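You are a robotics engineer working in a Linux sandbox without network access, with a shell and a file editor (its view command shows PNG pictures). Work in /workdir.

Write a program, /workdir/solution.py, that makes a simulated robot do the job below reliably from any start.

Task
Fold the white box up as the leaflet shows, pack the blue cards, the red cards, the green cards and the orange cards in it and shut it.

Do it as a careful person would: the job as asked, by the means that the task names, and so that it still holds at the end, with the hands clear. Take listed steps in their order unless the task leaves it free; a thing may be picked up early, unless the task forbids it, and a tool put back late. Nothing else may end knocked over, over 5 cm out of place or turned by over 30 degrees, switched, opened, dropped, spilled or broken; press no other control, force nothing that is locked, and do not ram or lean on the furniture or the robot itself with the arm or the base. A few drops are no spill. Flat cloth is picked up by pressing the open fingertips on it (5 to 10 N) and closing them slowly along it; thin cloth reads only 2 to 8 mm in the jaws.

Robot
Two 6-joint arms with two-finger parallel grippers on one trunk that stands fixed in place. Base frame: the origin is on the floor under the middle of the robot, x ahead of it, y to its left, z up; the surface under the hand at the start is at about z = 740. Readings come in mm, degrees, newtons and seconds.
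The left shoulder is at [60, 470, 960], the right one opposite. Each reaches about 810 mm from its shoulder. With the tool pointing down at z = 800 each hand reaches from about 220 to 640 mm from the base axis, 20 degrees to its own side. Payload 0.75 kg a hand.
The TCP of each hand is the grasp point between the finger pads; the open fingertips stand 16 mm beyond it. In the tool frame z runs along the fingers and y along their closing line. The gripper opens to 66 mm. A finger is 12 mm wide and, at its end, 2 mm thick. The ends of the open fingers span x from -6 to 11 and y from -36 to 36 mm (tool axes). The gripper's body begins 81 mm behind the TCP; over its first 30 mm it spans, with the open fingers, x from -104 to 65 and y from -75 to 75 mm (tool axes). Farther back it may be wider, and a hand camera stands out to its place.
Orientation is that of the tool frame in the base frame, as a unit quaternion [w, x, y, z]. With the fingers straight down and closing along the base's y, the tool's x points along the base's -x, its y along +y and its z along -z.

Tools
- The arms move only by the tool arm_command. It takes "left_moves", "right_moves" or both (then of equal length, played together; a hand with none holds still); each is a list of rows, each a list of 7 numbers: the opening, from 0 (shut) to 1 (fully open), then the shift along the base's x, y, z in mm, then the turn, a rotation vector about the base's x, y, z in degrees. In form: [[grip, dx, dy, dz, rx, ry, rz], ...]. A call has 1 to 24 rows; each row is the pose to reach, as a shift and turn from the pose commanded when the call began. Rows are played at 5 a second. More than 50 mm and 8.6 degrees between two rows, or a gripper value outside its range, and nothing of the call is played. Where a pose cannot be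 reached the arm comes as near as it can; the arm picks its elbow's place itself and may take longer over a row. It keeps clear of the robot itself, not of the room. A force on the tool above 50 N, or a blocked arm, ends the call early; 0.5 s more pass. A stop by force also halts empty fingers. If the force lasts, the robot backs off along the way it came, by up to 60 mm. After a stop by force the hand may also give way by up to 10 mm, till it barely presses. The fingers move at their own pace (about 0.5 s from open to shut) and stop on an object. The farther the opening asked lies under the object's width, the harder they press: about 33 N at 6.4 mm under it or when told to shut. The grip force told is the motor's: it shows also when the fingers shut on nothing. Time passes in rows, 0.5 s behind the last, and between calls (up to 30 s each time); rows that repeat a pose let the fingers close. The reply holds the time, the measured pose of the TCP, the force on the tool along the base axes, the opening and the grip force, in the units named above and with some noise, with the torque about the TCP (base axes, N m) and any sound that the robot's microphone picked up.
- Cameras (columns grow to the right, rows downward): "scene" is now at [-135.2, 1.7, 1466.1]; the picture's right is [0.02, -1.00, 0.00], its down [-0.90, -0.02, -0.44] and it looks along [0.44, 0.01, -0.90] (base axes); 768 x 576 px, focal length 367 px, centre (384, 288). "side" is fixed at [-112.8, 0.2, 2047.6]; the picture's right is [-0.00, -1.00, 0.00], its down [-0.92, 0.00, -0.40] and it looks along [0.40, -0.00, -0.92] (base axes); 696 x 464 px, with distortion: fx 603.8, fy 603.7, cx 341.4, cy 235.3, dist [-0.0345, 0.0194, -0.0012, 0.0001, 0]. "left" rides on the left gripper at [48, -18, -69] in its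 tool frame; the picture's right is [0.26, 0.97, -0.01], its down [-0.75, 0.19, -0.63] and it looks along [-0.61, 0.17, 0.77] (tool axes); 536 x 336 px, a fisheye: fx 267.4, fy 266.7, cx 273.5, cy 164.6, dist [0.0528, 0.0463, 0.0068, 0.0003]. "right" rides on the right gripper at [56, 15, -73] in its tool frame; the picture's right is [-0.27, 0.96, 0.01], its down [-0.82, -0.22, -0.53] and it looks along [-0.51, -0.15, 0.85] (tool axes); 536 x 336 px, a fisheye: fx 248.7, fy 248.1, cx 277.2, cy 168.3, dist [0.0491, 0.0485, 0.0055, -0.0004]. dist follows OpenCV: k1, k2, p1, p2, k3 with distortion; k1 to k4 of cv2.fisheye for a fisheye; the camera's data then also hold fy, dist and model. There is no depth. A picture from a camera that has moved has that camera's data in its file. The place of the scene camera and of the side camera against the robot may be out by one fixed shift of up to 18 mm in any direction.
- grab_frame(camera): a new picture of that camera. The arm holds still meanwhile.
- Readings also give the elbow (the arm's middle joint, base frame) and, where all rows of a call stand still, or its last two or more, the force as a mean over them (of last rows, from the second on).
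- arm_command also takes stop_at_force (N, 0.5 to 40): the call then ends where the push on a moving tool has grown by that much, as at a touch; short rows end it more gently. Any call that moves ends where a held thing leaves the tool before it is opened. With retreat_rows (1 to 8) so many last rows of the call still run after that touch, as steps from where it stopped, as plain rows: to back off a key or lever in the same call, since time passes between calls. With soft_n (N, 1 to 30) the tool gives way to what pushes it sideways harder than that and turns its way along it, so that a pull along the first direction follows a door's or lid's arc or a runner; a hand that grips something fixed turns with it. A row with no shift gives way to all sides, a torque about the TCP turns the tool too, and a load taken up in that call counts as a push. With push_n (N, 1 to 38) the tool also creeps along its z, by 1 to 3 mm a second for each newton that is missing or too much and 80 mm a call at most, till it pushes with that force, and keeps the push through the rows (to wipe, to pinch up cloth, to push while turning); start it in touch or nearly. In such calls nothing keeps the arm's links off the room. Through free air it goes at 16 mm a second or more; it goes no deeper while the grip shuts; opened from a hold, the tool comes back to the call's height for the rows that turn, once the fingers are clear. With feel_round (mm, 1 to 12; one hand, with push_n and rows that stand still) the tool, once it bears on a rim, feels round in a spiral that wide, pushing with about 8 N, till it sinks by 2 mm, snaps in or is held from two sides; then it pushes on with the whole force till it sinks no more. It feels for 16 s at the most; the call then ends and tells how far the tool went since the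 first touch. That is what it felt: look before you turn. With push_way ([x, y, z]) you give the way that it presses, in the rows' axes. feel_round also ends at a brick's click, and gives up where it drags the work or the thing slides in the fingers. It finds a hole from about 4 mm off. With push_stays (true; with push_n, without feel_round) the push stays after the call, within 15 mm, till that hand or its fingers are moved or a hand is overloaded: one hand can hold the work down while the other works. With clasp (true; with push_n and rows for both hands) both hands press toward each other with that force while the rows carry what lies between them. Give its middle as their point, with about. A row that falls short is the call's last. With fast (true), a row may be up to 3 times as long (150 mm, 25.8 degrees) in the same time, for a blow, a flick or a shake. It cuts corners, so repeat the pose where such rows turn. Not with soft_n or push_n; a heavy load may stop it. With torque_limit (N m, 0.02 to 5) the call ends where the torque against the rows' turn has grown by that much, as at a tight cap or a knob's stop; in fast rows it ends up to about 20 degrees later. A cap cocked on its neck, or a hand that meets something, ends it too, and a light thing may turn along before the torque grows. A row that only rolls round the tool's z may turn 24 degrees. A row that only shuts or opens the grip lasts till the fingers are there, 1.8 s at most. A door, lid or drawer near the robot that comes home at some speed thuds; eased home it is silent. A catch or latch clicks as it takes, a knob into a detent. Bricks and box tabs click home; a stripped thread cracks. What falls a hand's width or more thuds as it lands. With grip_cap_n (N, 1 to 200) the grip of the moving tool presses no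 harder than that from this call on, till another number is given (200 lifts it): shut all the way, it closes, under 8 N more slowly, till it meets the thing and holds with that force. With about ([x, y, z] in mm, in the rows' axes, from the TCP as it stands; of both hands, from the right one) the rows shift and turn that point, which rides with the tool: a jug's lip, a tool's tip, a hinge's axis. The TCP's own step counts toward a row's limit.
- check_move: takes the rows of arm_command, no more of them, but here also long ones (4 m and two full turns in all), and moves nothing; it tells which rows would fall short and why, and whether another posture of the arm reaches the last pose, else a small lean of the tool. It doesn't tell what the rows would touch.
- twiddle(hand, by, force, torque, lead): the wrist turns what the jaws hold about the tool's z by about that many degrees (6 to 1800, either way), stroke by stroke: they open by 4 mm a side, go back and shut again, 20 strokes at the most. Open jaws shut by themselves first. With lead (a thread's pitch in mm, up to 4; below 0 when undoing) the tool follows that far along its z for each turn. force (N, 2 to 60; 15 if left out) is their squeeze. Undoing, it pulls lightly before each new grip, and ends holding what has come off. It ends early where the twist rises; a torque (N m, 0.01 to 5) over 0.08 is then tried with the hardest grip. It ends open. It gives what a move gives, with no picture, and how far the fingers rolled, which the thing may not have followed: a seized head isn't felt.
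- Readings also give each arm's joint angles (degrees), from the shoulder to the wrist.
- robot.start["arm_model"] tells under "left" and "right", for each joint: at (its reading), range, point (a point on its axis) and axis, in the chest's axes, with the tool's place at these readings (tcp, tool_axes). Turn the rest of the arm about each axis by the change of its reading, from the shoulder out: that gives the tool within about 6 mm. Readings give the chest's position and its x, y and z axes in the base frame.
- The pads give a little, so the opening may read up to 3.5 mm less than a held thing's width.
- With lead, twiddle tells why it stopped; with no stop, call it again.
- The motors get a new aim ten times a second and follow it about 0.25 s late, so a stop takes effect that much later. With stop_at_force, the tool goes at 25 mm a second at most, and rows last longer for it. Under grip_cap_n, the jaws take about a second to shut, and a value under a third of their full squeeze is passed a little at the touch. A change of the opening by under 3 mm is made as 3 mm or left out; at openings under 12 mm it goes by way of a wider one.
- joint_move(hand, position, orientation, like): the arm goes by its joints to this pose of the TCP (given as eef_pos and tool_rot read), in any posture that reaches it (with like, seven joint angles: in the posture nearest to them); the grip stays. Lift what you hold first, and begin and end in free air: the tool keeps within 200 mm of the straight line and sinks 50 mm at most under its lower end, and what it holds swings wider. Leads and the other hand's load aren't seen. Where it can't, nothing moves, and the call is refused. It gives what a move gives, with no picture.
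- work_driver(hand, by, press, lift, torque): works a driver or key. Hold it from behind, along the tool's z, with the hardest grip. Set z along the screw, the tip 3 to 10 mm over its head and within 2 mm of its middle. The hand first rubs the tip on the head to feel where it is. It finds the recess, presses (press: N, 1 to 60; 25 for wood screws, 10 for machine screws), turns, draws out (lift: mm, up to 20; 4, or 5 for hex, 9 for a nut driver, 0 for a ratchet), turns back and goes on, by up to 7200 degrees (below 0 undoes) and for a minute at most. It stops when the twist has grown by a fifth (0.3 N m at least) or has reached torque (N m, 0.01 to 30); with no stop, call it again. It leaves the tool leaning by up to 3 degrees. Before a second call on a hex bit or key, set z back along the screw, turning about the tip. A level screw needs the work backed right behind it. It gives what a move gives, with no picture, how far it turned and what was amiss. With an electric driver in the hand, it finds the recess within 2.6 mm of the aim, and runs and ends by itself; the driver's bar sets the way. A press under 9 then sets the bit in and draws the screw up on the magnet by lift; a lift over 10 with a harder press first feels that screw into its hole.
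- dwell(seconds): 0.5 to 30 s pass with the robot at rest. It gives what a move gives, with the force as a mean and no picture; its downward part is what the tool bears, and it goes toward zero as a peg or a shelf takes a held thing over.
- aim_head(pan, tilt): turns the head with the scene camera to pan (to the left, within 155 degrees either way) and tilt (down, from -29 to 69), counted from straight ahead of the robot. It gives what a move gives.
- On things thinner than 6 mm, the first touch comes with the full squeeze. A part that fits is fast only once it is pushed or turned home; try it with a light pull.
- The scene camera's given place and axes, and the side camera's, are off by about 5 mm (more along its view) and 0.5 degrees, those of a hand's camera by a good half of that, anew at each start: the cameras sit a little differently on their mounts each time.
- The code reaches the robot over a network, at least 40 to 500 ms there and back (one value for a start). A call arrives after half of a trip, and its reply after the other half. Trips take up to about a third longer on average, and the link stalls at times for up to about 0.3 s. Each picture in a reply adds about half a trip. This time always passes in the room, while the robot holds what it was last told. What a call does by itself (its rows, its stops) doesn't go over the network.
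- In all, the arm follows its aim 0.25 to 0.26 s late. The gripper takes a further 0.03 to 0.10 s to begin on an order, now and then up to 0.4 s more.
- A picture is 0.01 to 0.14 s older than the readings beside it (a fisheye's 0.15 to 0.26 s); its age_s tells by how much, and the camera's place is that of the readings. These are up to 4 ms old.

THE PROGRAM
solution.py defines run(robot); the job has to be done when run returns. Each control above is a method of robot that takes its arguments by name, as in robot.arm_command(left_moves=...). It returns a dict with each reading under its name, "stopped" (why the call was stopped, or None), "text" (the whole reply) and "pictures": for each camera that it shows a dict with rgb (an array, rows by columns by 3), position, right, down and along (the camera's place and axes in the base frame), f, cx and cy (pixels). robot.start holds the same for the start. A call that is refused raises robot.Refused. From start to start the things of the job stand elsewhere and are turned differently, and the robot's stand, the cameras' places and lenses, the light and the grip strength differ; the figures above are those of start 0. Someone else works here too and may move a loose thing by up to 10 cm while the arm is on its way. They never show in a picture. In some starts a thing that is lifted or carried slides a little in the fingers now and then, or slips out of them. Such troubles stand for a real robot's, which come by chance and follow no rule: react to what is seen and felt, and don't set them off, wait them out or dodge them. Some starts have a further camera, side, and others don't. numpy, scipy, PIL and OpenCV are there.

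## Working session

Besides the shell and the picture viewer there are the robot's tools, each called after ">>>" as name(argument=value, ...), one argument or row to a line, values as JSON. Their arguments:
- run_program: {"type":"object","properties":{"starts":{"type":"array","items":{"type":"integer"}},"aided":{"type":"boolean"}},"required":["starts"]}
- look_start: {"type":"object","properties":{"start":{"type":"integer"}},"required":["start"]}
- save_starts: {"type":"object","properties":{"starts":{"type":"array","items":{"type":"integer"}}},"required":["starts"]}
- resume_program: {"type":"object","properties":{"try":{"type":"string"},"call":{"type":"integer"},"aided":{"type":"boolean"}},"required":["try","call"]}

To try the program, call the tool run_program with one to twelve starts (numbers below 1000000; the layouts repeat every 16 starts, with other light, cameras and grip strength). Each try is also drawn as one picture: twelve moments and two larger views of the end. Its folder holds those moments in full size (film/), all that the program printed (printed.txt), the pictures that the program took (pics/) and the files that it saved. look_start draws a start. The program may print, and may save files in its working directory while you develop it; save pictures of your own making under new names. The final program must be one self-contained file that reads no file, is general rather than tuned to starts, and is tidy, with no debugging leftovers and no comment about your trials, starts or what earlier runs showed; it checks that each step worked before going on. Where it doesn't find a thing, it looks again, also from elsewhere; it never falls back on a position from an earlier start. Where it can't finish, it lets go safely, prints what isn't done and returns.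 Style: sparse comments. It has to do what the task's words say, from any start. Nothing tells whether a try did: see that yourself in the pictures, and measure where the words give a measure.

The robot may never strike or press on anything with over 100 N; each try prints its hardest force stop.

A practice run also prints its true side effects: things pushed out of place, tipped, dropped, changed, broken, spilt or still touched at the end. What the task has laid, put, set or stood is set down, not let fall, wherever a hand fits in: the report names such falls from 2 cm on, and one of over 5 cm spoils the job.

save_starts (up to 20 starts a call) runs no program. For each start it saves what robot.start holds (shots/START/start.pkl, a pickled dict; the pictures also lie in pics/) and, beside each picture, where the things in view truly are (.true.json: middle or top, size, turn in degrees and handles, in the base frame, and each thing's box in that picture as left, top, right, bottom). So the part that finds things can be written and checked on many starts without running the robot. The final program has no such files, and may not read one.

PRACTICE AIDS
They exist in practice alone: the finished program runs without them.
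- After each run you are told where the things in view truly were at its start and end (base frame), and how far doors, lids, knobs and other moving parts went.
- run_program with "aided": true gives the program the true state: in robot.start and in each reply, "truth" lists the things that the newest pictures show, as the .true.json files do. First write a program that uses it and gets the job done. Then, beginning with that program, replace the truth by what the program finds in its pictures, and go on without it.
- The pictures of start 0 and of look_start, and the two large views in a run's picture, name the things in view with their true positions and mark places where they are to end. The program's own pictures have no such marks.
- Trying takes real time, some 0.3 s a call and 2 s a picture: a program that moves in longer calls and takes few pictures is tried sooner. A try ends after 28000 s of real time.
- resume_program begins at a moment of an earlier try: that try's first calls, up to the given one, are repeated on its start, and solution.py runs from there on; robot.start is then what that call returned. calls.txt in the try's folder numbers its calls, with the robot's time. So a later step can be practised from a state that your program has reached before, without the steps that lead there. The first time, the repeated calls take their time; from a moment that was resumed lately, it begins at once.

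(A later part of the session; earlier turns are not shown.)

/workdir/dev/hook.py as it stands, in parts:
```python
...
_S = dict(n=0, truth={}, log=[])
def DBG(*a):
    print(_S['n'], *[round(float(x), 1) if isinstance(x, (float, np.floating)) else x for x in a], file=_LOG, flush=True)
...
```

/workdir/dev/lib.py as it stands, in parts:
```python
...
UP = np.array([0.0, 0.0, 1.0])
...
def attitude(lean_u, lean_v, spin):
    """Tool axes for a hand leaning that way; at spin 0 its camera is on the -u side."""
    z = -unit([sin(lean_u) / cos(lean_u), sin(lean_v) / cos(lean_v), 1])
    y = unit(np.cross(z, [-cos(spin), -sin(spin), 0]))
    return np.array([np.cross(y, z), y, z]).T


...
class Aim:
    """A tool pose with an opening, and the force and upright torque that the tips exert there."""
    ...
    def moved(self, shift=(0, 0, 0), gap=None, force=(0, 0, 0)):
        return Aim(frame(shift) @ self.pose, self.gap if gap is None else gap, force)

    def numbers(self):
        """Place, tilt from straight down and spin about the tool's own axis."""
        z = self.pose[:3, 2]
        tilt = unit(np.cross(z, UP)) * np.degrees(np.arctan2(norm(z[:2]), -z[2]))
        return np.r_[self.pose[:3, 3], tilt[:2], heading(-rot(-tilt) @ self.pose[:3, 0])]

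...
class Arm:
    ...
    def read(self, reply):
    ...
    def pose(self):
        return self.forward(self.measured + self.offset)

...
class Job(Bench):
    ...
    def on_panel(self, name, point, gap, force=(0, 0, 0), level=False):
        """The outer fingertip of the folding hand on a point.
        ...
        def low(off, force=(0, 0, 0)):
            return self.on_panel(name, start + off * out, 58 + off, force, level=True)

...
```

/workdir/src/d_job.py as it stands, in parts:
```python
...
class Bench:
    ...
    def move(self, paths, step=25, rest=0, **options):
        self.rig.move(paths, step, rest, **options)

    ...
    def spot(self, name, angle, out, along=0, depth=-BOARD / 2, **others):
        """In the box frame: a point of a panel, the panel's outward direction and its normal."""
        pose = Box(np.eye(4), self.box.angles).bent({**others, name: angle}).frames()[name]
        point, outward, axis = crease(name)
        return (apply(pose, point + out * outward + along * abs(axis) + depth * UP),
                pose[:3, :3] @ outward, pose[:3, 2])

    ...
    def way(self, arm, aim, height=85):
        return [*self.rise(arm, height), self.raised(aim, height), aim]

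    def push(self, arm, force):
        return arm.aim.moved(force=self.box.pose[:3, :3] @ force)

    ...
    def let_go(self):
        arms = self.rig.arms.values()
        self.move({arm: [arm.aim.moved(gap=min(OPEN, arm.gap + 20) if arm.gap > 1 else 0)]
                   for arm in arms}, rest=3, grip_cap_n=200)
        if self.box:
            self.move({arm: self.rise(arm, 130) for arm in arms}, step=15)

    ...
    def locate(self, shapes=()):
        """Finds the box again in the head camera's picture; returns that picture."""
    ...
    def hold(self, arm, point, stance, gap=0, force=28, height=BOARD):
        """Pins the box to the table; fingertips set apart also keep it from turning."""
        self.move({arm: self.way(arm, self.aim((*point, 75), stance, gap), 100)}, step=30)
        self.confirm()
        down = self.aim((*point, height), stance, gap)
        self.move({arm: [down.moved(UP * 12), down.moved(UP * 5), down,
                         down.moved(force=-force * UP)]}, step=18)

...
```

```bash
cd /workdir && cat tr | head -30; ./tr 071_start54 laying 86 93; ./tr 071_start54 laying 132 139; grep -E " in |pried" runs/071_start{48,49,55}/log.txt | cut -c1-110 | head -14
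```

```text
#!/usr/bin/env python3
# ./tr RUN_start ckpt a b : both tips in that checkpoint's box frame for calls a..b
import sys; sys.path.insert(0,'/workdir/dev')
from t7 import *
d=sorted(glob.glob(f'runs/{sys.argv[1]}'))[0]
L,K=pickle.load(open(d+'/log.pkl','rb'))
n,st=pickle.load(open(d+f'/ck_{sys.argv[2]}.pkl','rb')); job=lib._unpack(st,{'spy':None})
Bi=inv(job.box.pose)
for n,name,kw,r in L:
    if int(sys.argv[3])<=n<=int(sys.argv[4]) and name!='grab_frame':
        s=''
        for a in (job.front_arm,job.lid_arm):
            a.read(r); s+=' %s%s g%.0f F%s'%(a.hand[0].upper() if a.hand+'_moves' in kw else a.hand[0],lib._I(apply(Bi@a.pose,TIP)),a.gap,lib._I(Bi[:3,:3]@r[a.hand+'_ft_force']))
        lib._S['truth'].update({x['name']:x for x in r.get('truth',[])})
        print(n,s,lib.TRUTH())
86  r(2 -207 163) g65 F(6 4 0) L(-46 -36 2) g0 F(0 1 25) | (415 -79 745 -1 0) 
87  R(133 -56 18) g65 F(2 0 2) l(-46 -35 2) g0 F(0 1 26) | 
88  R(125 -59 6) g60 F(26 3 2) L(-45 -35 3) g0 F(-12 3 28) | 
89  R(121 -60 8) g60 F(25 2 -3) l(-44 -35 3) g0 F(-12 3 27) | (412 -79 745 -2 0) 
90  R(121 -60 10) g61 F(21 0 -4) l(-44 -35 3) g0 F(-13 5 28) | Rside=3
91  R(121 -60 13) g61 F(18 -2 -4) l(-44 -35 3) g0 F(-13 3 28) | Rside=7
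92  R(120 -60 16) g60 F(25 3 -4) l(-44 -35 3) g0 F(-12 3 28) | Rside=11
93  R(68 -15 18) g58 F(4 3 0) l(-44 -35 3) g0 F(-12 4 28) | Rside=0
132  R(122 -62 17) g66 F(-2 -1 2) l(-53 -33 2) g0 F(2 -4 24) | (409 -80 745 -3 0) 
133  R(117 -63 6) g61 F(21 0 0) L(-53 -33 3) g0 F(-8 -2 27) | 
134  R(110 -65 7) g61 F(19 -2 -5) l(-52 -32 3) g0 F(-8 -1 26) | (404 -79 745 -4 0) 
135  R(110 -65 9) g61 F(17 -2 -5) l(-52 -32 3) g0 F(-8 -2 26) | Rside=2
136  R(111 -65 10) g61 F(23 -1 -5) l(-52 -32 3) g0 F(-8 -2 25) | Rside=4
137  R(110 -65 12) g61 F(21 -1 -5) l(-52 -32 3) g0 F(-9 -2 26) | Rside=6
138  R(110 -65 16) g61 F(20 -1 -4) l(-52 -32 3) g0 F(-10 -1 27) | Rside=9
139  R(61 -24 12) g58 F(10 7 -3) l(-51 -32 2) g0 F(-7 -2 26) | Rside=0
runs/071_start48/log.txt:95 in (154 -58 1) d(-3 -3 -1) F(28 5 -1) g60.9 | 
runs/071_start48/log.txt:100 pried 4 2  (146 -60 27) d(-4 -5 -2) F(25 4 4) g60.3 | Rside=33
runs/071_start48/log.txt:118 in (-156 49 0) d(1 -1 -2) F(-24 -9 10) g61.7 | (418 -85 742 -1 0) 
runs/071_start48/log.txt:124 pried 5 6 6 (-151 50 24) d(1 0 -2) F(-20 -2 -1) g61.3 | Lside=29
runs/071_start48/log.txt:286   !! stopped in row 8 (right hand): the held thing left the tool; the commanded p
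runs/071_start48/log.txt:317 in (140 225 5) d(-5 0 3) F(20 0 5) g60.7 | 
runs/071_start48/log.txt:324 pried 6 10  (134 227 26) d(-7 2 3) F(27 -3 3) g60.3 | (418 -133 742 0 0) Rwing=30
runs/071_start48/log.txt:358 in (-144 217 3) d(2 2 2) F(-26 14 14) g61.5 | Rwing=88
runs/071_start48/log.txt:367 pried 8 10 6 (-96 221 37) d(41 6 10) F(-6 0 -2) g58.6 | Lwing=107 Rbe=94
runs/071_start48/log.txt:384 in (0 322 3) d(0 -4 3) F(-9 30 12) g61.3 | 
runs/071_start48/log.txt:392 pried 7 11  (0 285 45) d(0 -33 22) F(3 7 6) g58.2 | flap=84
runs/071_start48/log.txt:542 in (0 -74 55) d(0 -1 -2) F(2 -2 0) g59.6 | lid=73 flap=108
runs/071_start49/log.txt:86 in (156 -58 3) d(-1 -3 1) F(24 4 1) g61.4 | 
runs/071_start49/log.txt:91 pried 4 3  (148 -59 28) d(-2 -4 -1) F(26 4 4) g61.0 | Rside=32
```

```bash
cd /workdir && cat dev/e28.py; sed -n '/^def attitude/,/^def read_pose/p;/^class Aim/,$p' src/a_core.py; cat src/c_rig.py; grep -n "def " dev/hook.py
```

```text
def main(job, resumed):
    job.packed = {c: Pack(inv(job.box.pose) @ p.pose, p.scale) for c, p in job.packed.items()}
    steps = job.steps(); names = [SLUG(s[0]) for s in steps]
    for s in steps[names.index(resumed) + 1:]:
        job.insist(*s, tries=TRIES)
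    job.park(); DBG('DONE')
def attitude(lean_u, lean_v, spin):
    """Tool axes for a hand leaning that way; at spin 0 its camera is on the -u side."""
    z = -unit([sin(lean_u) / cos(lean_u), sin(lean_v) / cos(lean_v), 1])
    y = unit(np.cross(z, [-cos(spin), -sin(spin), 0]))
    return np.array([np.cross(y, z), y, z]).T


def read_pose(reply, hand):
class Aim:
    """A tool pose with an opening, and the force and upright torque that the tips exert there."""

    def __init__(self, pose, gap, force=(0, 0, 0), twist=0):
        self.pose, self.gap, self.force, self.twist = pose, gap, np.array(force, float), twist

    @classmethod
    def at(cls, where, point, stance, gap, finger=0, force=(0, 0, 0)):
        """Puts a fingertip (finger: its side on the tool's y) on a point of a frame."""
        axes = attitude(*stance)
        tip = TIP + [0, finger * gap / 2, 0]
        local = frame(point - axes @ tip + UP * 5 * abs(axes[2, 0]), axes)
        mirror = np.diag([1, np.sign(np.linalg.det(where)), 1, 1])
        return cls(where @ local @ mirror, gap, where[:3, :3] @ force)

    def moved(self, shift=(0, 0, 0), gap=None, force=(0, 0, 0)):
        return Aim(frame(shift) @ self.pose, self.gap if gap is None else gap, force)

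    def numbers(self):
        """Place, tilt from straight down and spin about the tool's own axis."""
        z = self.pose[:3, 2]
        tilt = unit(np.cross(z, UP)) * np.degrees(np.arctan2(norm(z[:2]), -z[2]))
        return np.r_[self.pose[:3, 3], tilt[:2], heading(-rot(-tilt) @ self.pose[:3, 0])]

    def toward(self, other, t):
        a, b = (np.r_[aim.numbers(), aim.gap, aim.force, aim.twist] for aim in (self, other))
        n = a + (b - a) * t
        return Aim(frame(n[:3], rot([*n[3:5], 0]) @ attitude(0, 0, n[5])), n[6], n[7:10], n[10])


# -------------------------------------------------------------------- arms

class Arm:
    """Kinematics of one arm, with its sag, friction and softness."""

    JOINTS = [0, 1, 3, 4, 5, 6]
    FRICTION = np.array([0.25, 0.75, 0.43, 0.17, 0.17, 0.33])
    SOFTNESS = np.degrees(1e-3) / np.array([95.0, 265.0, 220.0, 60.0, 75.0, 20.0])

    def __init__(self, start, hand):
        model = start['arm_model'][hand]
        chest = np.array(start['chest position'])
        self.hand = hand
        self.side = 1 if hand == 'left' else -1
        self.home = np.array(model['at'])[self.JOINTS]
        self.points = np.array(model['point'])[self.JOINTS] + chest
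        self.axes = unit(np.array(model['axis'])[self.JOINTS])
        self.limits = np.array(model['range'])[self.JOINTS]
        self.tool = frame(model['tcp'] + chest, squared_up(model['tool_axes']))
        self.offset = np.zeros(6)
        self.mount = np.eye(4)
        self.trim = np.zeros(6)
        self.sense = np.zeros(6)
        self.read(start)
        self.q = self.measured
        self.aim = Aim(self.forward(self.q), self.gap)
        self.command = self.forward(self.q - 0.72 * self.sag(*self.chain(self.q)[:2]))

    def chain(self, q):
        """Tool pose, Jacobian and the joints' places."""
        turns = rot(self.axes * (q - self.home)[:, None])
        axes, points = np.empty((6, 3)), np.empty((6, 3))
        turned, shift = np.eye(3), np.zeros(3)
        for j in range(6):
            axes[j], points[j] = turned @ self.axes[j], turned @ self.points[j] + shift
            turned = turned @ turns[j]
            shift = points[j] - turned @ self.points[j]
        pose = frame(shift, turned) @ self.tool
        return pose, np.vstack([np.cross(axes, pose[:3, 3] - points).T, axes.T]), points

    def forward(self, q):
        return self.chain(q)[0]

    def inverse(self, pose, q):
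        for _ in range(40):
            now, jacobian, _ = self.chain(q)
            error = difference(pose, now)
            if abs(error).max() < 0.01:
                return q
            error[3:] = np.radians(error[3:])
            step = np.degrees(np.linalg.solve(jacobian, error))
            q = q + step * min(1, 20 / abs(step).max())
        return None

    @staticmethod
    def sag(pose, jacobian):
        hand = -np.cross(jacobian[3:].T, pose[:3, 2])[:, 2]
        wrist = (-jacobian[2] - 200 * hand) / 300
        return np.array([0, 0.9 * wrist[1] - 0.3 * wrist[2] + 0.25 * hand[1],
                         0.7 * wrist[2], 0.55 * hand[3], 0.5 * hand[4], 0])

    def read(self, reply):
        self.reading = read_pose(reply, self.hand)
        self.angles = list(reply[self.hand + '_joint angles'])
        rough = np.array(self.angles)[self.JOINTS]
        finer = self.inverse(self.reading, rough)
        self.measured = rough if finer is None else finer
        self.gap = reply[self.hand + '_finger_gap']
        self.force = -np.array(reply[self.hand + '_ft_force'])

    @property
    def pose(self):
        return self.forward(self.measured + self.offset)

    def is_slack(self):
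        """Whether it was told to push hard and does not."""
        return norm(self.aim.force) > 20 and self.force @ unit(self.aim.force) < 8

    def span(self, pose):
        return apply(pose, WRIST) - self.points[1]

    def eased(self, pose):
        """The pose, leaned a little toward the shoulder where the arm would be stretched out."""
        axis = np.cross(pose[:3, :3] @ (TIP - WRIST), unit(self.span(pose)))
        lean = np.clip(np.degrees((norm(self.span(pose)) - 573) / norm(axis)), 0, 8)
        return nudge(np.r_[0, 0, 0, unit(axis) * lean], apply(pose, TIP)) @ pose

    def strain(self, aim):
        """Zero for an easy pose; grows toward the ends of the reach and of the joints."""
        reach = norm(self.span(aim.pose))
        q = self.inverse(aim.pose, self.home) if reach < 590 else None
        if q is None:
            return 1000.0
        room = min(np.delete(q - self.limits[:, 0], 2).min(), (self.limits[:, 1] - q).min())
        return 3 * (max(0, reach - 560) + max(0, 25 - room) + max(0, 30 - q[4]))

    def rows(self, aims, step):
        """The way through these aims, cut into short rows."""
        rows, last = [], self.aim
        for aim in aims:
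            change = aim.numbers() - last.numbers()
            count = 1 + int(max(norm(change[:3]) / step, norm(change[3:]) / 6.5,
                                norm(aim.force - last.force) / 8))
            rows += [last.toward(aim, (k + 1) / count) for k in range(count)]
            last = aim
        return rows

    def order(self, aim):
        """The pose to command next so that the tool truly follows the aim."""
        q = self.inverse(self.eased(aim.pose), self.q)
        expect(q is not None, f'a place is out of reach of the {self.hand} arm')
        self.sense = np.clip(self.sense + (q - self.q) / 0.2, -1, 1)
        self.q, self.aim = q, aim
        pose, jacobian, _ = self.chain(q)
        load = np.r_[aim.force, np.cross(pose[:3, :3] @ TIP, aim.force) + aim.twist * UP]
        return self.forward(q - self.offset - self.sag(pose, jacobian) + self.trim
                            + self.FRICTION * self.sense + self.SOFTNESS * (load @ jacobian))


# --------------------------------------------------------------- the robot

class Rig:
    """Moves both arms and takes pictures, in one calibrated frame."""

    def __init__(self, robot):
        self.robot = robot
        self.arms = {hand: Arm(robot.start, hand) for hand in HANDS}
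        self.head_error = np.eye(4)
        self.clicks = 0

    def take(self, reply):
        self.clicks += reply['text'].count('click')
        for arm in self.arms.values():
            arm.read(reply)
        return reply

    def move(self, paths, step=25.0, rest=0, **options):
        """Plays lists of aims for one arm or both."""
        rows = {arm: arm.rows(aims, step) for arm, aims in paths.items()}
        length = max(map(len, rows.values())) + rest
        rows = {arm: aims + aims[-1:] * (length - len(aims)) for arm, aims in rows.items()}
        done = 0
        while done < length:
            stop = self.play({arm: aims[done:done + 24] for arm, aims in rows.items()}, options)
            if not stop:
                done += 24
                continue
            row = re.search(r'row (\d+)', stop)
            done = min(length, done + (max(1, int(row[1])) if row else 1))
            aims = {arm: rows[arm][done - 1] if arm in rows else arm.aim
                    for arm in self.arms.values()}
            self.regain()
            expect('left the tool' in stop, stop)
            self.move({arm: [aim] for arm, aim in aims.items()}, step)

    def play(self, rows, options):
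        """One call; returns why it ended early, if it did."""
        try:
            poses = {arm: [*map(arm.order, aims)] for arm, aims in rows.items()}
            moves = {arm.hand + '_moves': [
                [float(np.clip(aim.gap / OPEN, 0, 1)), *difference(pose, arm.command).tolist()]
                for aim, pose in zip(aims, poses[arm])] for arm, aims in rows.items()}
            reply = self.take(self.robot.arm_command(**moves, **options))
        except (Trouble, self.robot.Refused) as refusal:
            return f'refused: {refusal}'
        for arm in rows:
            arm.command = poses[arm][-1]
        short = re.search(r'.*out of reach.*', reply['text'])
        slack = all(arm.is_slack() for arm in self.arms.values())
        return reply['stopped'] or short and short[0] or slack and 'the arms gave way'

    def regain(self):
        """After a stop, gives both arms a known command again, where they stand."""
        for arm in self.arms.values():
            arm.q = arm.measured + arm.offset
            arm.command = arm.order(Aim(arm.pose, arm.aim.gap))
            x, y, z, w = Rotation.from_matrix(arm.command[:3, :3]).as_quat().tolist()
            try:
                self.take(self.robot.joint_move(
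                    hand=arm.hand, position=arm.command[:3, 3].tolist(),
                    orientation=[w, x, y, z], like=arm.angles))
            except self.robot.Refused:
                arm.command = arm.reading

    def settle(self, arm, tolerance=1.0):
        """In free air, trims the command till the tool is on its aim."""
        for _ in range(3):
            if norm(difference(arm.pose, arm.aim.pose)[:3]) < tolerance:
                return
            error = arm.q - arm.measured - arm.offset
            arm.trim = np.clip(arm.trim + 0.7 * error, -1.5, 1.5)
            arm.sense = np.clip(arm.sense + error / 0.15, -1, 1)
            self.move({arm: [arm.aim]})

    def picture(self, camera):
        return View(self.robot.grab_frame(camera=camera)['pictures'][camera])

    def view(self, camera):
        view = self.picture(camera)
        if camera in HANDS:
            arm = self.arms[camera]
            view.pose = arm.pose @ arm.mount @ inv(arm.reading) @ view.pose
            view.pivot, view.doubt = arm.pose[:3, 3], (1.5, 0.4)
        else:
            view.pose = self.head_error @ view.pose
        return view
7:def DBG(*a):
10:def TRUTH():
17:def SHOW(job, tag, arm, finger=0):
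22:    def __init__(s, robot): s._r = robot; s.Refused = robot.Refused; s.start = robot.start; s._see(robot.start)
23:    def _see(s, r):
26:    def __getattr__(s, name):
28:        def g(**kw):
37:def KEEP(tag, **kw): _KEEP.append((_S['n'], tag, pickle.loads(pickle.dumps(_pack({**kw, 'truth': _S['truth']}, {})))))
38:def _pack(o, memo):
48:def _unpack(o, memo):
59:def SLUG(n): return n.replace('folding the ', '').replace('packing the ', '').replace(' cards', '').split(' the ')[0].replace(' ', '')
60:def CKPT(job, name):
64:def PIC(job, *cams):
68:def run(robot):
82:def TANG(job):
85:def TPOSE(job):
88:def CHEAT(job, cam='scene'):
93:def _changed(k, v):
96:def _I(v): return '(' + ' '.join('%d' % round(x) for x in v) + ')'
97:def ERR(job):
103:def PERR(job, c, p):
```

```bash
cd /workdir && sed -n '82,87p' dev/hook.py; cat > dev/e29.py <<'E'
def trial(job, stance, N, down=6, place=-40, gap=58, pitch=0):
    name='far side'; arm,holder=job.front_arm,job.lid_arm; width=49.2
    job.FLAPS[name]=(*job.FLAPS[name][:4],stance,*job.FLAPS[name][5:])
    edge=lambda h: job.spot(name, np.degrees(np.arcsin(min(1, h / width))), width, place)
    start,out,_=edge(0); low=lambda off,force=(0,0,0): job.on_panel(name, start + off * out, gap + off, force)
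    finger = np.sign(attitude(*stance)[:, 1] @ out); th=lambda: _S['truth']['white box right side']['now']
    job.move({arm: job.way(arm, low(7).moved(10 * UP), 25)})
    job.move({arm: [low(7, -4 * UP), *(low(0, -down * UP - n * out) for n in (4, N))],
              holder: [holder.aim] * 5 + [job.push(holder, max(0,N - 6) * out - 30 * UP)]}, step=3)
    first=job.tip(arm,finger); risen=0; log=[]
    for lift in np.arange(-1,13,1.0):
        point, along, across = edge(max(0, risen) + 4)
        job.move({arm: [job.on_panel(name, point, gap, lift * across - N * along)]}, 3)
        tip=job.tip(arm,finger); risen=tip[2]-first[2]
        if (first-tip)@out>14: break
        F=job.box.pose[:3,:3].T@arm.force
        log.append('%d/%d/%d'%(th(),-F[0],F[2]))
        if th()>12.5:
            log.append('OK'); job.move({arm:[low(0,-N*out),low(7)]},3); break
    DBG('T',stance,N,down,'z%.1f'%first[2],*log[-6:])
    job.move({arm:[low(7).moved(25*UP),low(7).moved(25*UP+12*out)],holder:[job.push(holder,-28*UP)]},8)
    job.locate()
def main(job, resumed):
    job.hold(job.lid_arm,(-45,-35),(-15,30,30))
    for a in [((6,-24,90),10),((6,-24,90),16),((6,-24,90),22),((6,-24,90),28),((6,-24,90),16,14),((4,-8,90),16),((6,-38,90),16),((15,-24,90),16),((25,-24,90),16),((6,-24,70),16),((6,-24,110),16),((10,0,90),16)]:
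        try: trial(job,*a)
        except Trouble as t: DBG('TROUBLE',a,t); job.let_go(); job.locate(); job.hold(job.lid_arm,(-45,-35),(-15,30,30))
    DBG('DONE')
E
./build e29 071_start54:laying
```

```text
def TANG(job):
    sw = (lambda n: n) if np.linalg.det(job.box.pose) > 0 else (lambda n: n.replace('right', '#').replace('left', 'right').replace('#', 'left'))
    return {k: _S['truth']['white box ' + sw(v)] for k, v in _TN.items() if 'white box ' + sw(v) in _S['truth']}
def TPOSE(job):
    t = _S['truth']['white box']
    return frame([*t['centre'][:2], 0], rot(UP * wrap(t['yaw'], 180)))
resume runs/071_start54 call 83
```

>>> resume_program(
  try="071_start54",
  call=83,
  aided=true,
)

```text
start 54: the program ran to its end; ended at 359 s after 138 calls; force stops 0; side effects: cardbox is still touched; picture: runs/074_start54/film.png
truly, at the start (base frame, mm): white box middle [486.0, -121.0, 745.0], turned 8.0 degrees; blue cards middle [617.0, -347.0, 754.0], turned 105.0 degrees; white box inside top [485.0, -119.0, 747.0], turned 8.0 degrees; red cards middle [426.0, -471.0, 754.0], turned 65.0 degrees; green cards middle [419.0, 417.0, 754.0], turned -64.0 degrees; orange cards middle [379.0, 284.0, 754.0], turned 67.0 degrees; white box left lid wing middle [338.0, 72.0, 745.0], turned to 0.0 degrees (shut 90.0, open 0.0); white box left front ear middle [370.0, -245.0, 745.0], turned to -0.0 degrees (shut 90.0, open 0.0); white box lid flap middle [445.0, 181.0, 745.0], turned to 0.0 degrees (shut 90.0, open 0.0); white box left side middle [356.0, -138.0, 745.0], turned to 0.0 degrees (shut 90.0, open 0.0); white box lid middle [458.0, 85.0, 745.0], turned to 0.0 degrees (shut 90.0, open 0.0); white box left back ear middle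 [342.0, -33.0, 745.0], turned to 0.0 degrees (shut 90.0, open 0.0); white box front wall middle [500.0, -226.0, 745.0], turned to -0.0 degrees (shut 90.0, open 0.0); white box wall top middle [504.0, -254.0, 745.0], turned to -0.0 degrees (shut 90.0, open 0.0); white box back wall middle [471.0, -15.0, 745.0], turned to -0.0 degrees (shut 90.0, open 0.0); white box inner wall middle [507.0, -281.0, 745.0], turned to -0.0 degrees (shut 90.0, open 0.0)
truly, at the end (base frame, mm): white box middle [377.0, -77.0, 745.0], turned -9.0 degrees; blue cards middle [575.0, -378.0, 754.0], turned 179.0 degrees; white box inside top [377.0, -76.0, 747.0], turned -9.0 degrees; red cards middle [426.0, -471.0, 754.0], turned 65.0 degrees; green cards middle [419.0, 417.0, 754.0], turned -64.0 degrees; orange cards middle [532.0, 348.0, 754.0], turned -1.0 degrees; white box right side middle [506.0, -99.0, 746.0], turned to 0.9 degrees (shut 90.0, open 0.0); white box right front ear middle [489.0, -205.0, 746.0], turned to 0.1 degrees (shut 90.0, open 0.0); white box front wall middle [360.0, -182.0, 745.0], turned to 0.1 degrees (shut 90.0, open 0.0); white box wall top middle [355.0, -210.0, 745.0], turned to -0.0 degrees (shut 90.0, open 0.0); white box back wall middle [394.0, 28.0, 745.0], turned to 0.0 degrees (shut 90.0, open 0.0); white box left side middle [247.0, -56.0, 745.0], turned to 0.1 degrees (shut 90.0, open 0.0); white box inner wall middle [351.0, -237.0, 745.0], turned to -0.0 degrees (shut 90.0, open 0.0); white box right back ear middle [523.0, 6.0, 746.0], turned to 0.7 degrees (shut 90.0, open 0.0); white box left front ear middle [230.0, -162.0, 745.0], turned to 0.0 degrees (shut 90.0, open 0.0); white box left back ear middle [265.0, 48.0, 746.0],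 turned to 0.6 degrees (shut 90.0, open 0.0)
truly, parts that move: white box left lid wing turns from 90 (shut) to 0 (open) degrees: 0 at the start, 0 to 0 on the way, -0 at the end; white box left front ear turns from 90 (shut) to 0 (open) degrees: -0 at the start, -0 to -0 on the way, 0 at the end; white box lid flap turns from 90 (shut) to 0 (open) degrees: 0 at the start, 0 to 0 on the way, -0 at the end; white box left side turns from 90 (shut) to 0 (open) degrees: 0 at the start, 0 to 0.1 on the way, 0.1 at the end; white box lid turns from 90 (shut) to 0 (open) degrees: 0 at the start, 0 to 1.7 on the way, 0 at the end; white box left back ear turns from 90 (shut) to 0 (open) degrees: 0 at the start, 0 to 1.3 on the way, 0.6 at the end; white box front wall turns from 90 (shut) to 0 (open) degrees: -0 at the start, -0 to 1.5 on the way, 0.1 at the end; white box wall top turns from 90 (shut) to 0 (open) degrees: -0 at the start, -0 to -0 on the way, -0 at the end
```

```bash
cd /workdir && W=200 ./lg
```

```text
## runs/074_start54 11:56
95 T (6, -24, 90) 10 6 z2.9 1/18/3 2/13/4 3/10/4 5/13/4 7/19/4 9/15/5
104 T (6, -24, 90) 16 6 z2.8 3/20/4 6/22/3 10/26/4 13/23/3 OK
119 T (6, -24, 90) 22 6 z2.8 5/27/3 7/17/3 9/21/3 9/18/4 12/19/3 OK
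137 T (6, -24, 90) 28 6 z2.7 1/19/4 2/15/3 3/21/3 4/21/4 7/25/3 10/26/3
150 T (6, -24, 90) 16 14 z2.6 1/21/4 2/18/5 4/19/5 6/15/4 8/21/4 10/21/4
164 T (4, -8, 90) 16 6 z0.6 6/21/3 7/22/5 9/17/5 11/19/4 14/21/4 OK
176 T (6, -38, 90) 16 6 z3.9 0/17/3 2/17/5 3/20/4 5/19/5 7/19/6 11/20/3
184 T (15, -24, 90) 16 6 z2.8 0/20/3 0/20/4 1/19/3
190 T (25, -24, 90) 16 6 z3.1 1/14/4
201 T (6, -24, 70) 16 6 z2.4 1/18/4 2/16/3 3/17/4 5/18/4 7/19/3 9/17/5
210 T (6, -24, 110) 16 6 z6.0 0/4/-3 0/6/-3 0/5/-1 0/4/-2
219 T (10, 0, 90) 16 6 z0.6 4/15/3 8/21/3 10/21/5 14/21/4 OK
221 DONE
```

```bash
cd /workdir; python3 - <<'E'
import glob,re
for d in sorted(glob.glob('runs/06[0479]*')+glob.glob('runs/071*')):
    L=open(d+'/log.txt').read().split('\n'); o=[]
    for i,l in enumerate(L):
        if ' pried ' in l:
            nxt=next(x for x in L[i:]+['AGAIN ?'] if 'CKPT' in x or 'AGAIN' in x)
            if 'AGAIN' in nxt: o.append(nxt.split('the ')[-1]+':'+'/'.join(l.split(' (')[0].split()[2:]))
    if o: print(d[5:],*o)
E
python3 - <<'E'
s=open('/workdir/dev/e29.py').read()
i=s.index('    for a in ['); j=s.index('\n',i)
s=s[:i]+"    for a in [((6,-8,90),7),((3.3,-8,90),7),((6,0,90),7),((3.3,-24,90),7),((6,-24,82),7),((6,-14,90),7),((6,-8,90),26),((6,0,90),26),((3.3,-24,90),26),((6,-24,82),26),((6,-14,90),26)]:"+s[j:]
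s=s.replace("'z%.1f'%first[2]","'z%.1f'%first[2],np.int32(Aim(arm.pose,0).numbers()[3:])")
open('/workdir/dev/e29.py','w').write(s)
E
./build e29 071_start54:laying
```

```text
060_start12 near side:3/6/2.3 near side:4/6/2.3 near side:3/6/2.3
060_start14 flap:5/7/2.3
060_start7 flap:6/9/2.3
064_start32 near side:3/4/6 near wing:4/9/6
067_start12 near side:3/6/6 near wing:5/10/6 near wing:13/13/2.5
067_start23 near wing:13/13/2.7
067_start32 near wing:6/4/6 near wing:5/11/6
071_start54 far side:4/8 far side:3/7 far side:5/10 far side:4/8 far side:4/8
resume runs/071_start54 call 83
```

>>> resume_program(
  try="071_start54",
  call=83,
  aided=true,
)

```text
start 54: the program ran to its end; ended at 329 s after 117 calls; force stops 1, the hardest at 50 N; side effects: cardbox is still touched; picture: runs/075_start54/film.png
truly, at the start (base frame, mm): white box middle [486.0, -121.0, 745.0], turned 8.0 degrees; blue cards middle [617.0, -347.0, 754.0], turned 105.0 degrees; white box inside top [485.0, -119.0, 747.0], turned 8.0 degrees; red cards middle [426.0, -471.0, 754.0], turned 65.0 degrees; green cards middle [419.0, 417.0, 754.0], turned -64.0 degrees; orange cards middle [379.0, 284.0, 754.0], turned 67.0 degrees; white box left lid wing middle [338.0, 72.0, 745.0], turned to 0.0 degrees (shut 90.0, open 0.0); white box left front ear middle [370.0, -245.0, 745.0], turned to -0.0 degrees (shut 90.0, open 0.0); white box lid flap middle [445.0, 181.0, 745.0], turned to 0.0 degrees (shut 90.0, open 0.0); white box left side middle [356.0, -138.0, 745.0], turned to 0.0 degrees (shut 90.0, open 0.0); white box lid middle [458.0, 85.0, 745.0], turned to 0.0 degrees (shut 90.0, open 0.0); white box left back ear middle [342.0, -33.0, 745.0],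 turned to 0.0 degrees (shut 90.0, open 0.0); white box front wall middle [500.0, -226.0, 745.0], turned to -0.0 degrees (shut 90.0, open 0.0); white box wall top middle [504.0, -254.0, 745.0], turned to -0.0 degrees (shut 90.0, open 0.0); white box back wall middle [471.0, -15.0, 745.0], turned to -0.0 degrees (shut 90.0, open 0.0); white box inner wall middle [507.0, -281.0, 745.0], turned to -0.0 degrees (shut 90.0, open 0.0)
truly, at the end (base frame, mm): white box middle [401.0, -68.0, 745.0], turned -4.0 degrees; blue cards middle [575.0, -378.0, 754.0], turned 179.0 degrees; white box inside top [402.0, -67.0, 747.0], turned -4.0 degrees; red cards middle [426.0, -471.0, 754.0], turned 65.0 degrees; green cards middle [419.0, 417.0, 754.0], turned -64.0 degrees; orange cards middle [532.0, 348.0, 754.0], turned -1.0 degrees; white box right side middle [532.0, -77.0, 745.0], turned to 0.0 degrees (shut 90.0, open 0.0); white box right front ear middle [525.0, -185.0, 745.0], turned to 0.2 degrees (shut 90.0, open 0.0); white box front wall middle [394.0, -174.0, 745.0], turned to 0.1 degrees (shut 90.0, open 0.0); white box left side middle [271.0, -59.0, 745.0], turned to 0.1 degrees (shut 90.0, open 0.0); white box back wall middle [409.0, 38.0, 745.0], turned to 0.0 degrees (shut 90.0, open 0.0); white box wall top middle [392.0, -202.0, 746.0], turned to -0.0 degrees (shut 90.0, open 0.0); white box left front ear middle [263.0, -166.0, 745.0], turned to 0.1 degrees (shut 90.0, open 0.0); white box inner wall middle [390.0, -229.0, 746.0], turned to -0.0 degrees (shut 90.0, open 0.0); white box right back ear middle [539.0, 28.0, 746.0], turned to 0.8 degrees (shut 90.0, open 0.0); white box left back ear middle [278.0, 46.0, 746.0], turned to 0.8 degrees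 (shut 90.0, open 0.0)
truly, parts that move: white box left lid wing turns from 90 (shut) to 0 (open) degrees: 0 at the start, 0 to 0 on the way, -0 at the end; white box left front ear turns from 90 (shut) to 0 (open) degrees: -0 at the start, -0 to 0.1 on the way, 0.1 at the end; white box lid flap turns from 90 (shut) to 0 (open) degrees: 0 at the start, 0 to 0 on the way, -0 at the end; white box left side turns from 90 (shut) to 0 (open) degrees: 0 at the start, 0 to 0.1 on the way, 0.1 at the end; white box lid turns from 90 (shut) to 0 (open) degrees: 0 at the start, 0 to 0 on the way, 0 at the end; white box left back ear turns from 90 (shut) to 0 (open) degrees: 0 at the start, 0 to 1.3 on the way, 0.8 at the end; white box front wall turns from 90 (shut) to 0 (open) degrees: -0 at the start, -0 to 0.9 on the way, 0.1 at the end; white box wall top turns from 90 (shut) to 0 (open) degrees: -0 at the start, -0 to -0 on the way, -0 at the end
```

```bash
cd /workdir && W=200 ./lg
```

```text
## runs/075_start54 12:00
96 T (6, -8, 90) 7 6 z4.3 [12  1 90] 0/6/2 0/-1/1 0/-1/2 0/11/3 0/5/3 0/6/3
110 T (3.3, -8, 90) 7 6 z4.2 [10  1 90] 0/-2/2 0/6/2 0/-2/2 0/10/3 0/3/3 0/5/3
123 T (6, 0, 90) 7 6 z3.3 [ 4  0 91] 0/-4/1 0/1/0 0/5/3 0/7/3 0/5/3 0/11/3
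133 T (3.3, -24, 90) 7 6 z2.8 [23  5 90] 1/9/3 1/11/4 3/9/4 6/16/5 0/10/3
141 T (6, -24, 82) 7 6 z2.8 [23  7 81] 3/14/5 5/7/5 8/7/4
147 T (6, -14, 90) 7 6 z2.0 [15  3 90] 4/8/5
158 T (6, -8, 90) 26 6 z1.9 [10  5 93] 0/21/0 1/24/1 1/25/2 1/17/1 2/16/3 0/8/1
164 T (6, 0, 90) 26 6 z3.4 [ 3  4 91] 0/0/-3
182   !! stopped in row 1 (left hand): the force on the tool passed its limit at 50 N (the readings []
182 TROUBLE ((3.3, -24, 90), 26) stopped in row 1 (left hand): the force on the tool passed its limit at 50 N (the readings are from after the stop) (hand on the other arm); the commanded pose is now 
191 T (6, -24, 82) 26 6 z5.7 [22 11 82]
196 T (6, -14, 90) 26 6 z4.9 [13 10 91]
198 DONE
```

```bash
cd /workdir && cat dry | cut -c1-260; ./tr 075_start54 laying 176 183 2>/dev/null | head; ls runs/075_start54
```

```text
#!/usr/bin/env python3
# kinematic dry run of the dev build: prints calls with tight reach/limits/clearance
import sys,os,pickle,inspect,numpy as np
os.chdir('/tmp'); G={'__name__':'sol'}; exec(compile(open('/workdir/solution.py').read(),'solution.py','exec'),G); globals().update({k:v for k,v in G.items() if k[:2]!='__'})
from scipy.spatial import cKDTree
def boxpts(x,y,z):
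    g=np.array(np.meshgrid(*[np.linspace(a,b,2+int(abs(b-a)/14)) for a,b in (x,y,z)])).reshape(3,-1).T
    return g[((g==g.min(0))|(g==g.max(0))).any(1)]
BODY=np.vstack([boxpts((-30,50),(-68,68),(-111,-81)),boxpts((-35,35),(-36,36),(-235,-111)),boxpts((-104,-30),(-25,25),(-135,-75))])
def cloud(arm,pose,gap):
    f=[[3.2+sx*(5+.21*d),s*(gap/2+t*(2+.45*d)),16-d] for d in range(0,81,10) for s in(1,-1) for sx in(1,-1) for t in(0,1)]
    c=np.array([52,-17*arm.side,-71])+boxpts((-13,13),(-13,13),(-13,13))
    return apply(pose,np.vstack([f,c,BODY]))
NF=72
class R0: start=pickle.load(open('/workdir/shots/0/start.pkl','rb'))
job=Job(R0); rig=job.rig; M=int(os.environ.get('MIRROR',1)); job.box=Box(frame((430,-60*M,742),np.diag([1,M,1.])))
job.lid_arm,job.front_arm=[rig.arms[h] for h in HANDS[::M]]; job.table_edge=(0,float(os.environ.get('EDGE',250)))
rec={h:[] for h in HANDS}; order=Arm.order
def o2(s,aim):
    p=order(s,aim); rec[s.hand].append((aim,p,s.q)); return p
Arm.order=o2
class Fake:
    t=0;n=0;Refused=KeyError
    def arm_command(s,**kw):
        n=max(map(len,rec.values())); s.t+=n*.2+.8; s.n+=1; w=dict(reach=0,lim=999,trunk=999,hands=999,low=999,j5=999,row=0)
        for h in HANDS:
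            if h+'_moves' in kw:
                m=np.diff(np.array([[0]*7]+kw[h+'_moves']),axis=0); w['row']=max(w['row'],norm(m[:,1:4],axis=1).max())
        for k in range(n):
            C=[]
            for h,a in rig.arms.items():
                aim,p,q=rec[h][k] if rec[h] else (a.aim,a.command,a.q); C.append((cloud(a,aim.pose,aim.gap),cloud(a,p,aim.gap)))
                if not rec[h]: continue
                w['reach']=max(w['reach'],*[norm(apply(x,[0,0,-200])-a.points[1]) for x in(p,aim.pose)])
                w['lim']=min(w['lim'],(q-a.limits[:,0])[[0,1,3,4,5]].min(),(a.limits[:,1]-q).min()); w['j5hi']=max(w.get('j5hi',0),q[4]); w['j5']=min(w['j5'],q[4])
                w['trunk']=min(w['trunk'],*[np.maximum(c[:,0]-187,c[:,2]-860).min() for c in C[-1]]); w['low']=min(w['low'],C[-1][0][NF:,2].min()-job.box.pose[2,3])
            w['hands']=min(w['hands'],*[cKDTree(C[0][j]).query(C[1][j])[0].min() for j in(0,1)])
        bad={k:int(v) for k,v in w.items() if {'reach':v>578,'lim':v<8,'trunk':v<10,'hands':v<18,'low':v<30,'j5':v<15,'j5hi':v>118,'row':v>47}[k]}
        if bad or len(sys.argv)>1: print(s.n,[h[0] for h in HANDS if rec[h]],STEP[0],'>'.join('%s:%d'%(f.function,f.lineno-f.frame.f_code.co_firstlineno) for f in inspect.stack()[4:-5][::-1]),bad)
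        for r in rec.values(): r.clear()
        return dict(stopped=None,text='')
    def __getattr__(s,n): return lambda **k:dict(stopped=None,text='')
rig.robot=Fake()
def take(r):
    for a in rig.arms.values(): a.measured=a.q-a.offset; a.gap=a.aim.gap or (54 if any(f.function=='carry_pack' for f in inspect.stack(0)) else 8)
    return r
rig.take=take; Arm.is_slack=lambda s:False
import collections; G["_S"]["r"]=collections.defaultdict(float)
for k in 'DBG SHOW CKPT PIC KEEP CHEAT'.split(): G[k]=lambda *a,**k:None
G['DRY']=True; G['ERR']=G['PERR']=lambda *a:''; STEP=['']
G['expect']=lambda c,m:(None if c or 'reach' not in m else print('!!',m))
def look(s,*c): A=s.front_arm,s.lid_arm; s.withdraw(*A); s.move({a:[s.post(a,0),s.post(a)] for a in A}); return []
def fp(s):
    s.park()
    if not s.packs: s.packs={c:Pack(frame((x,y,742),rot(UP*a)),1) for c,(x,y,a) in zip(HUES,eval(os.environ.get('PACKS','(296,-354,15),(373,264,-36),(515,-391,20),(445,348,-11)')))}
ins=Job.insist
def insist(s,w,act,chk,*a,**k): STEP[0]=SLUG(w); ins(s,w,act,chk and (lambda *a:(chk(*a),True)[1]),*a,**k)
Job.is_packed=lambda s,c:s.park(); Job.look=look; Job.measure=Rig.view=lambda *a:None; Job.confirm=Job.locate=lambda s:None; Job.find_packs=fp; Job.inspect=lambda *a:True; Job.insist=insist; job.slips=dict.fromkeys(PANELS,int(os.environ.get('SLIPS',0))); job.p
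if 'dry_patch' in G: G['dry_patch'](job)
main(job,RESUME[0]); print('dry ok: %d moves, %d s'%(rig.robot.n,rig.robot.t))
calls.txt
film
film.png
log.pkl
log.txt
pics
printed.txt
solution.py
```

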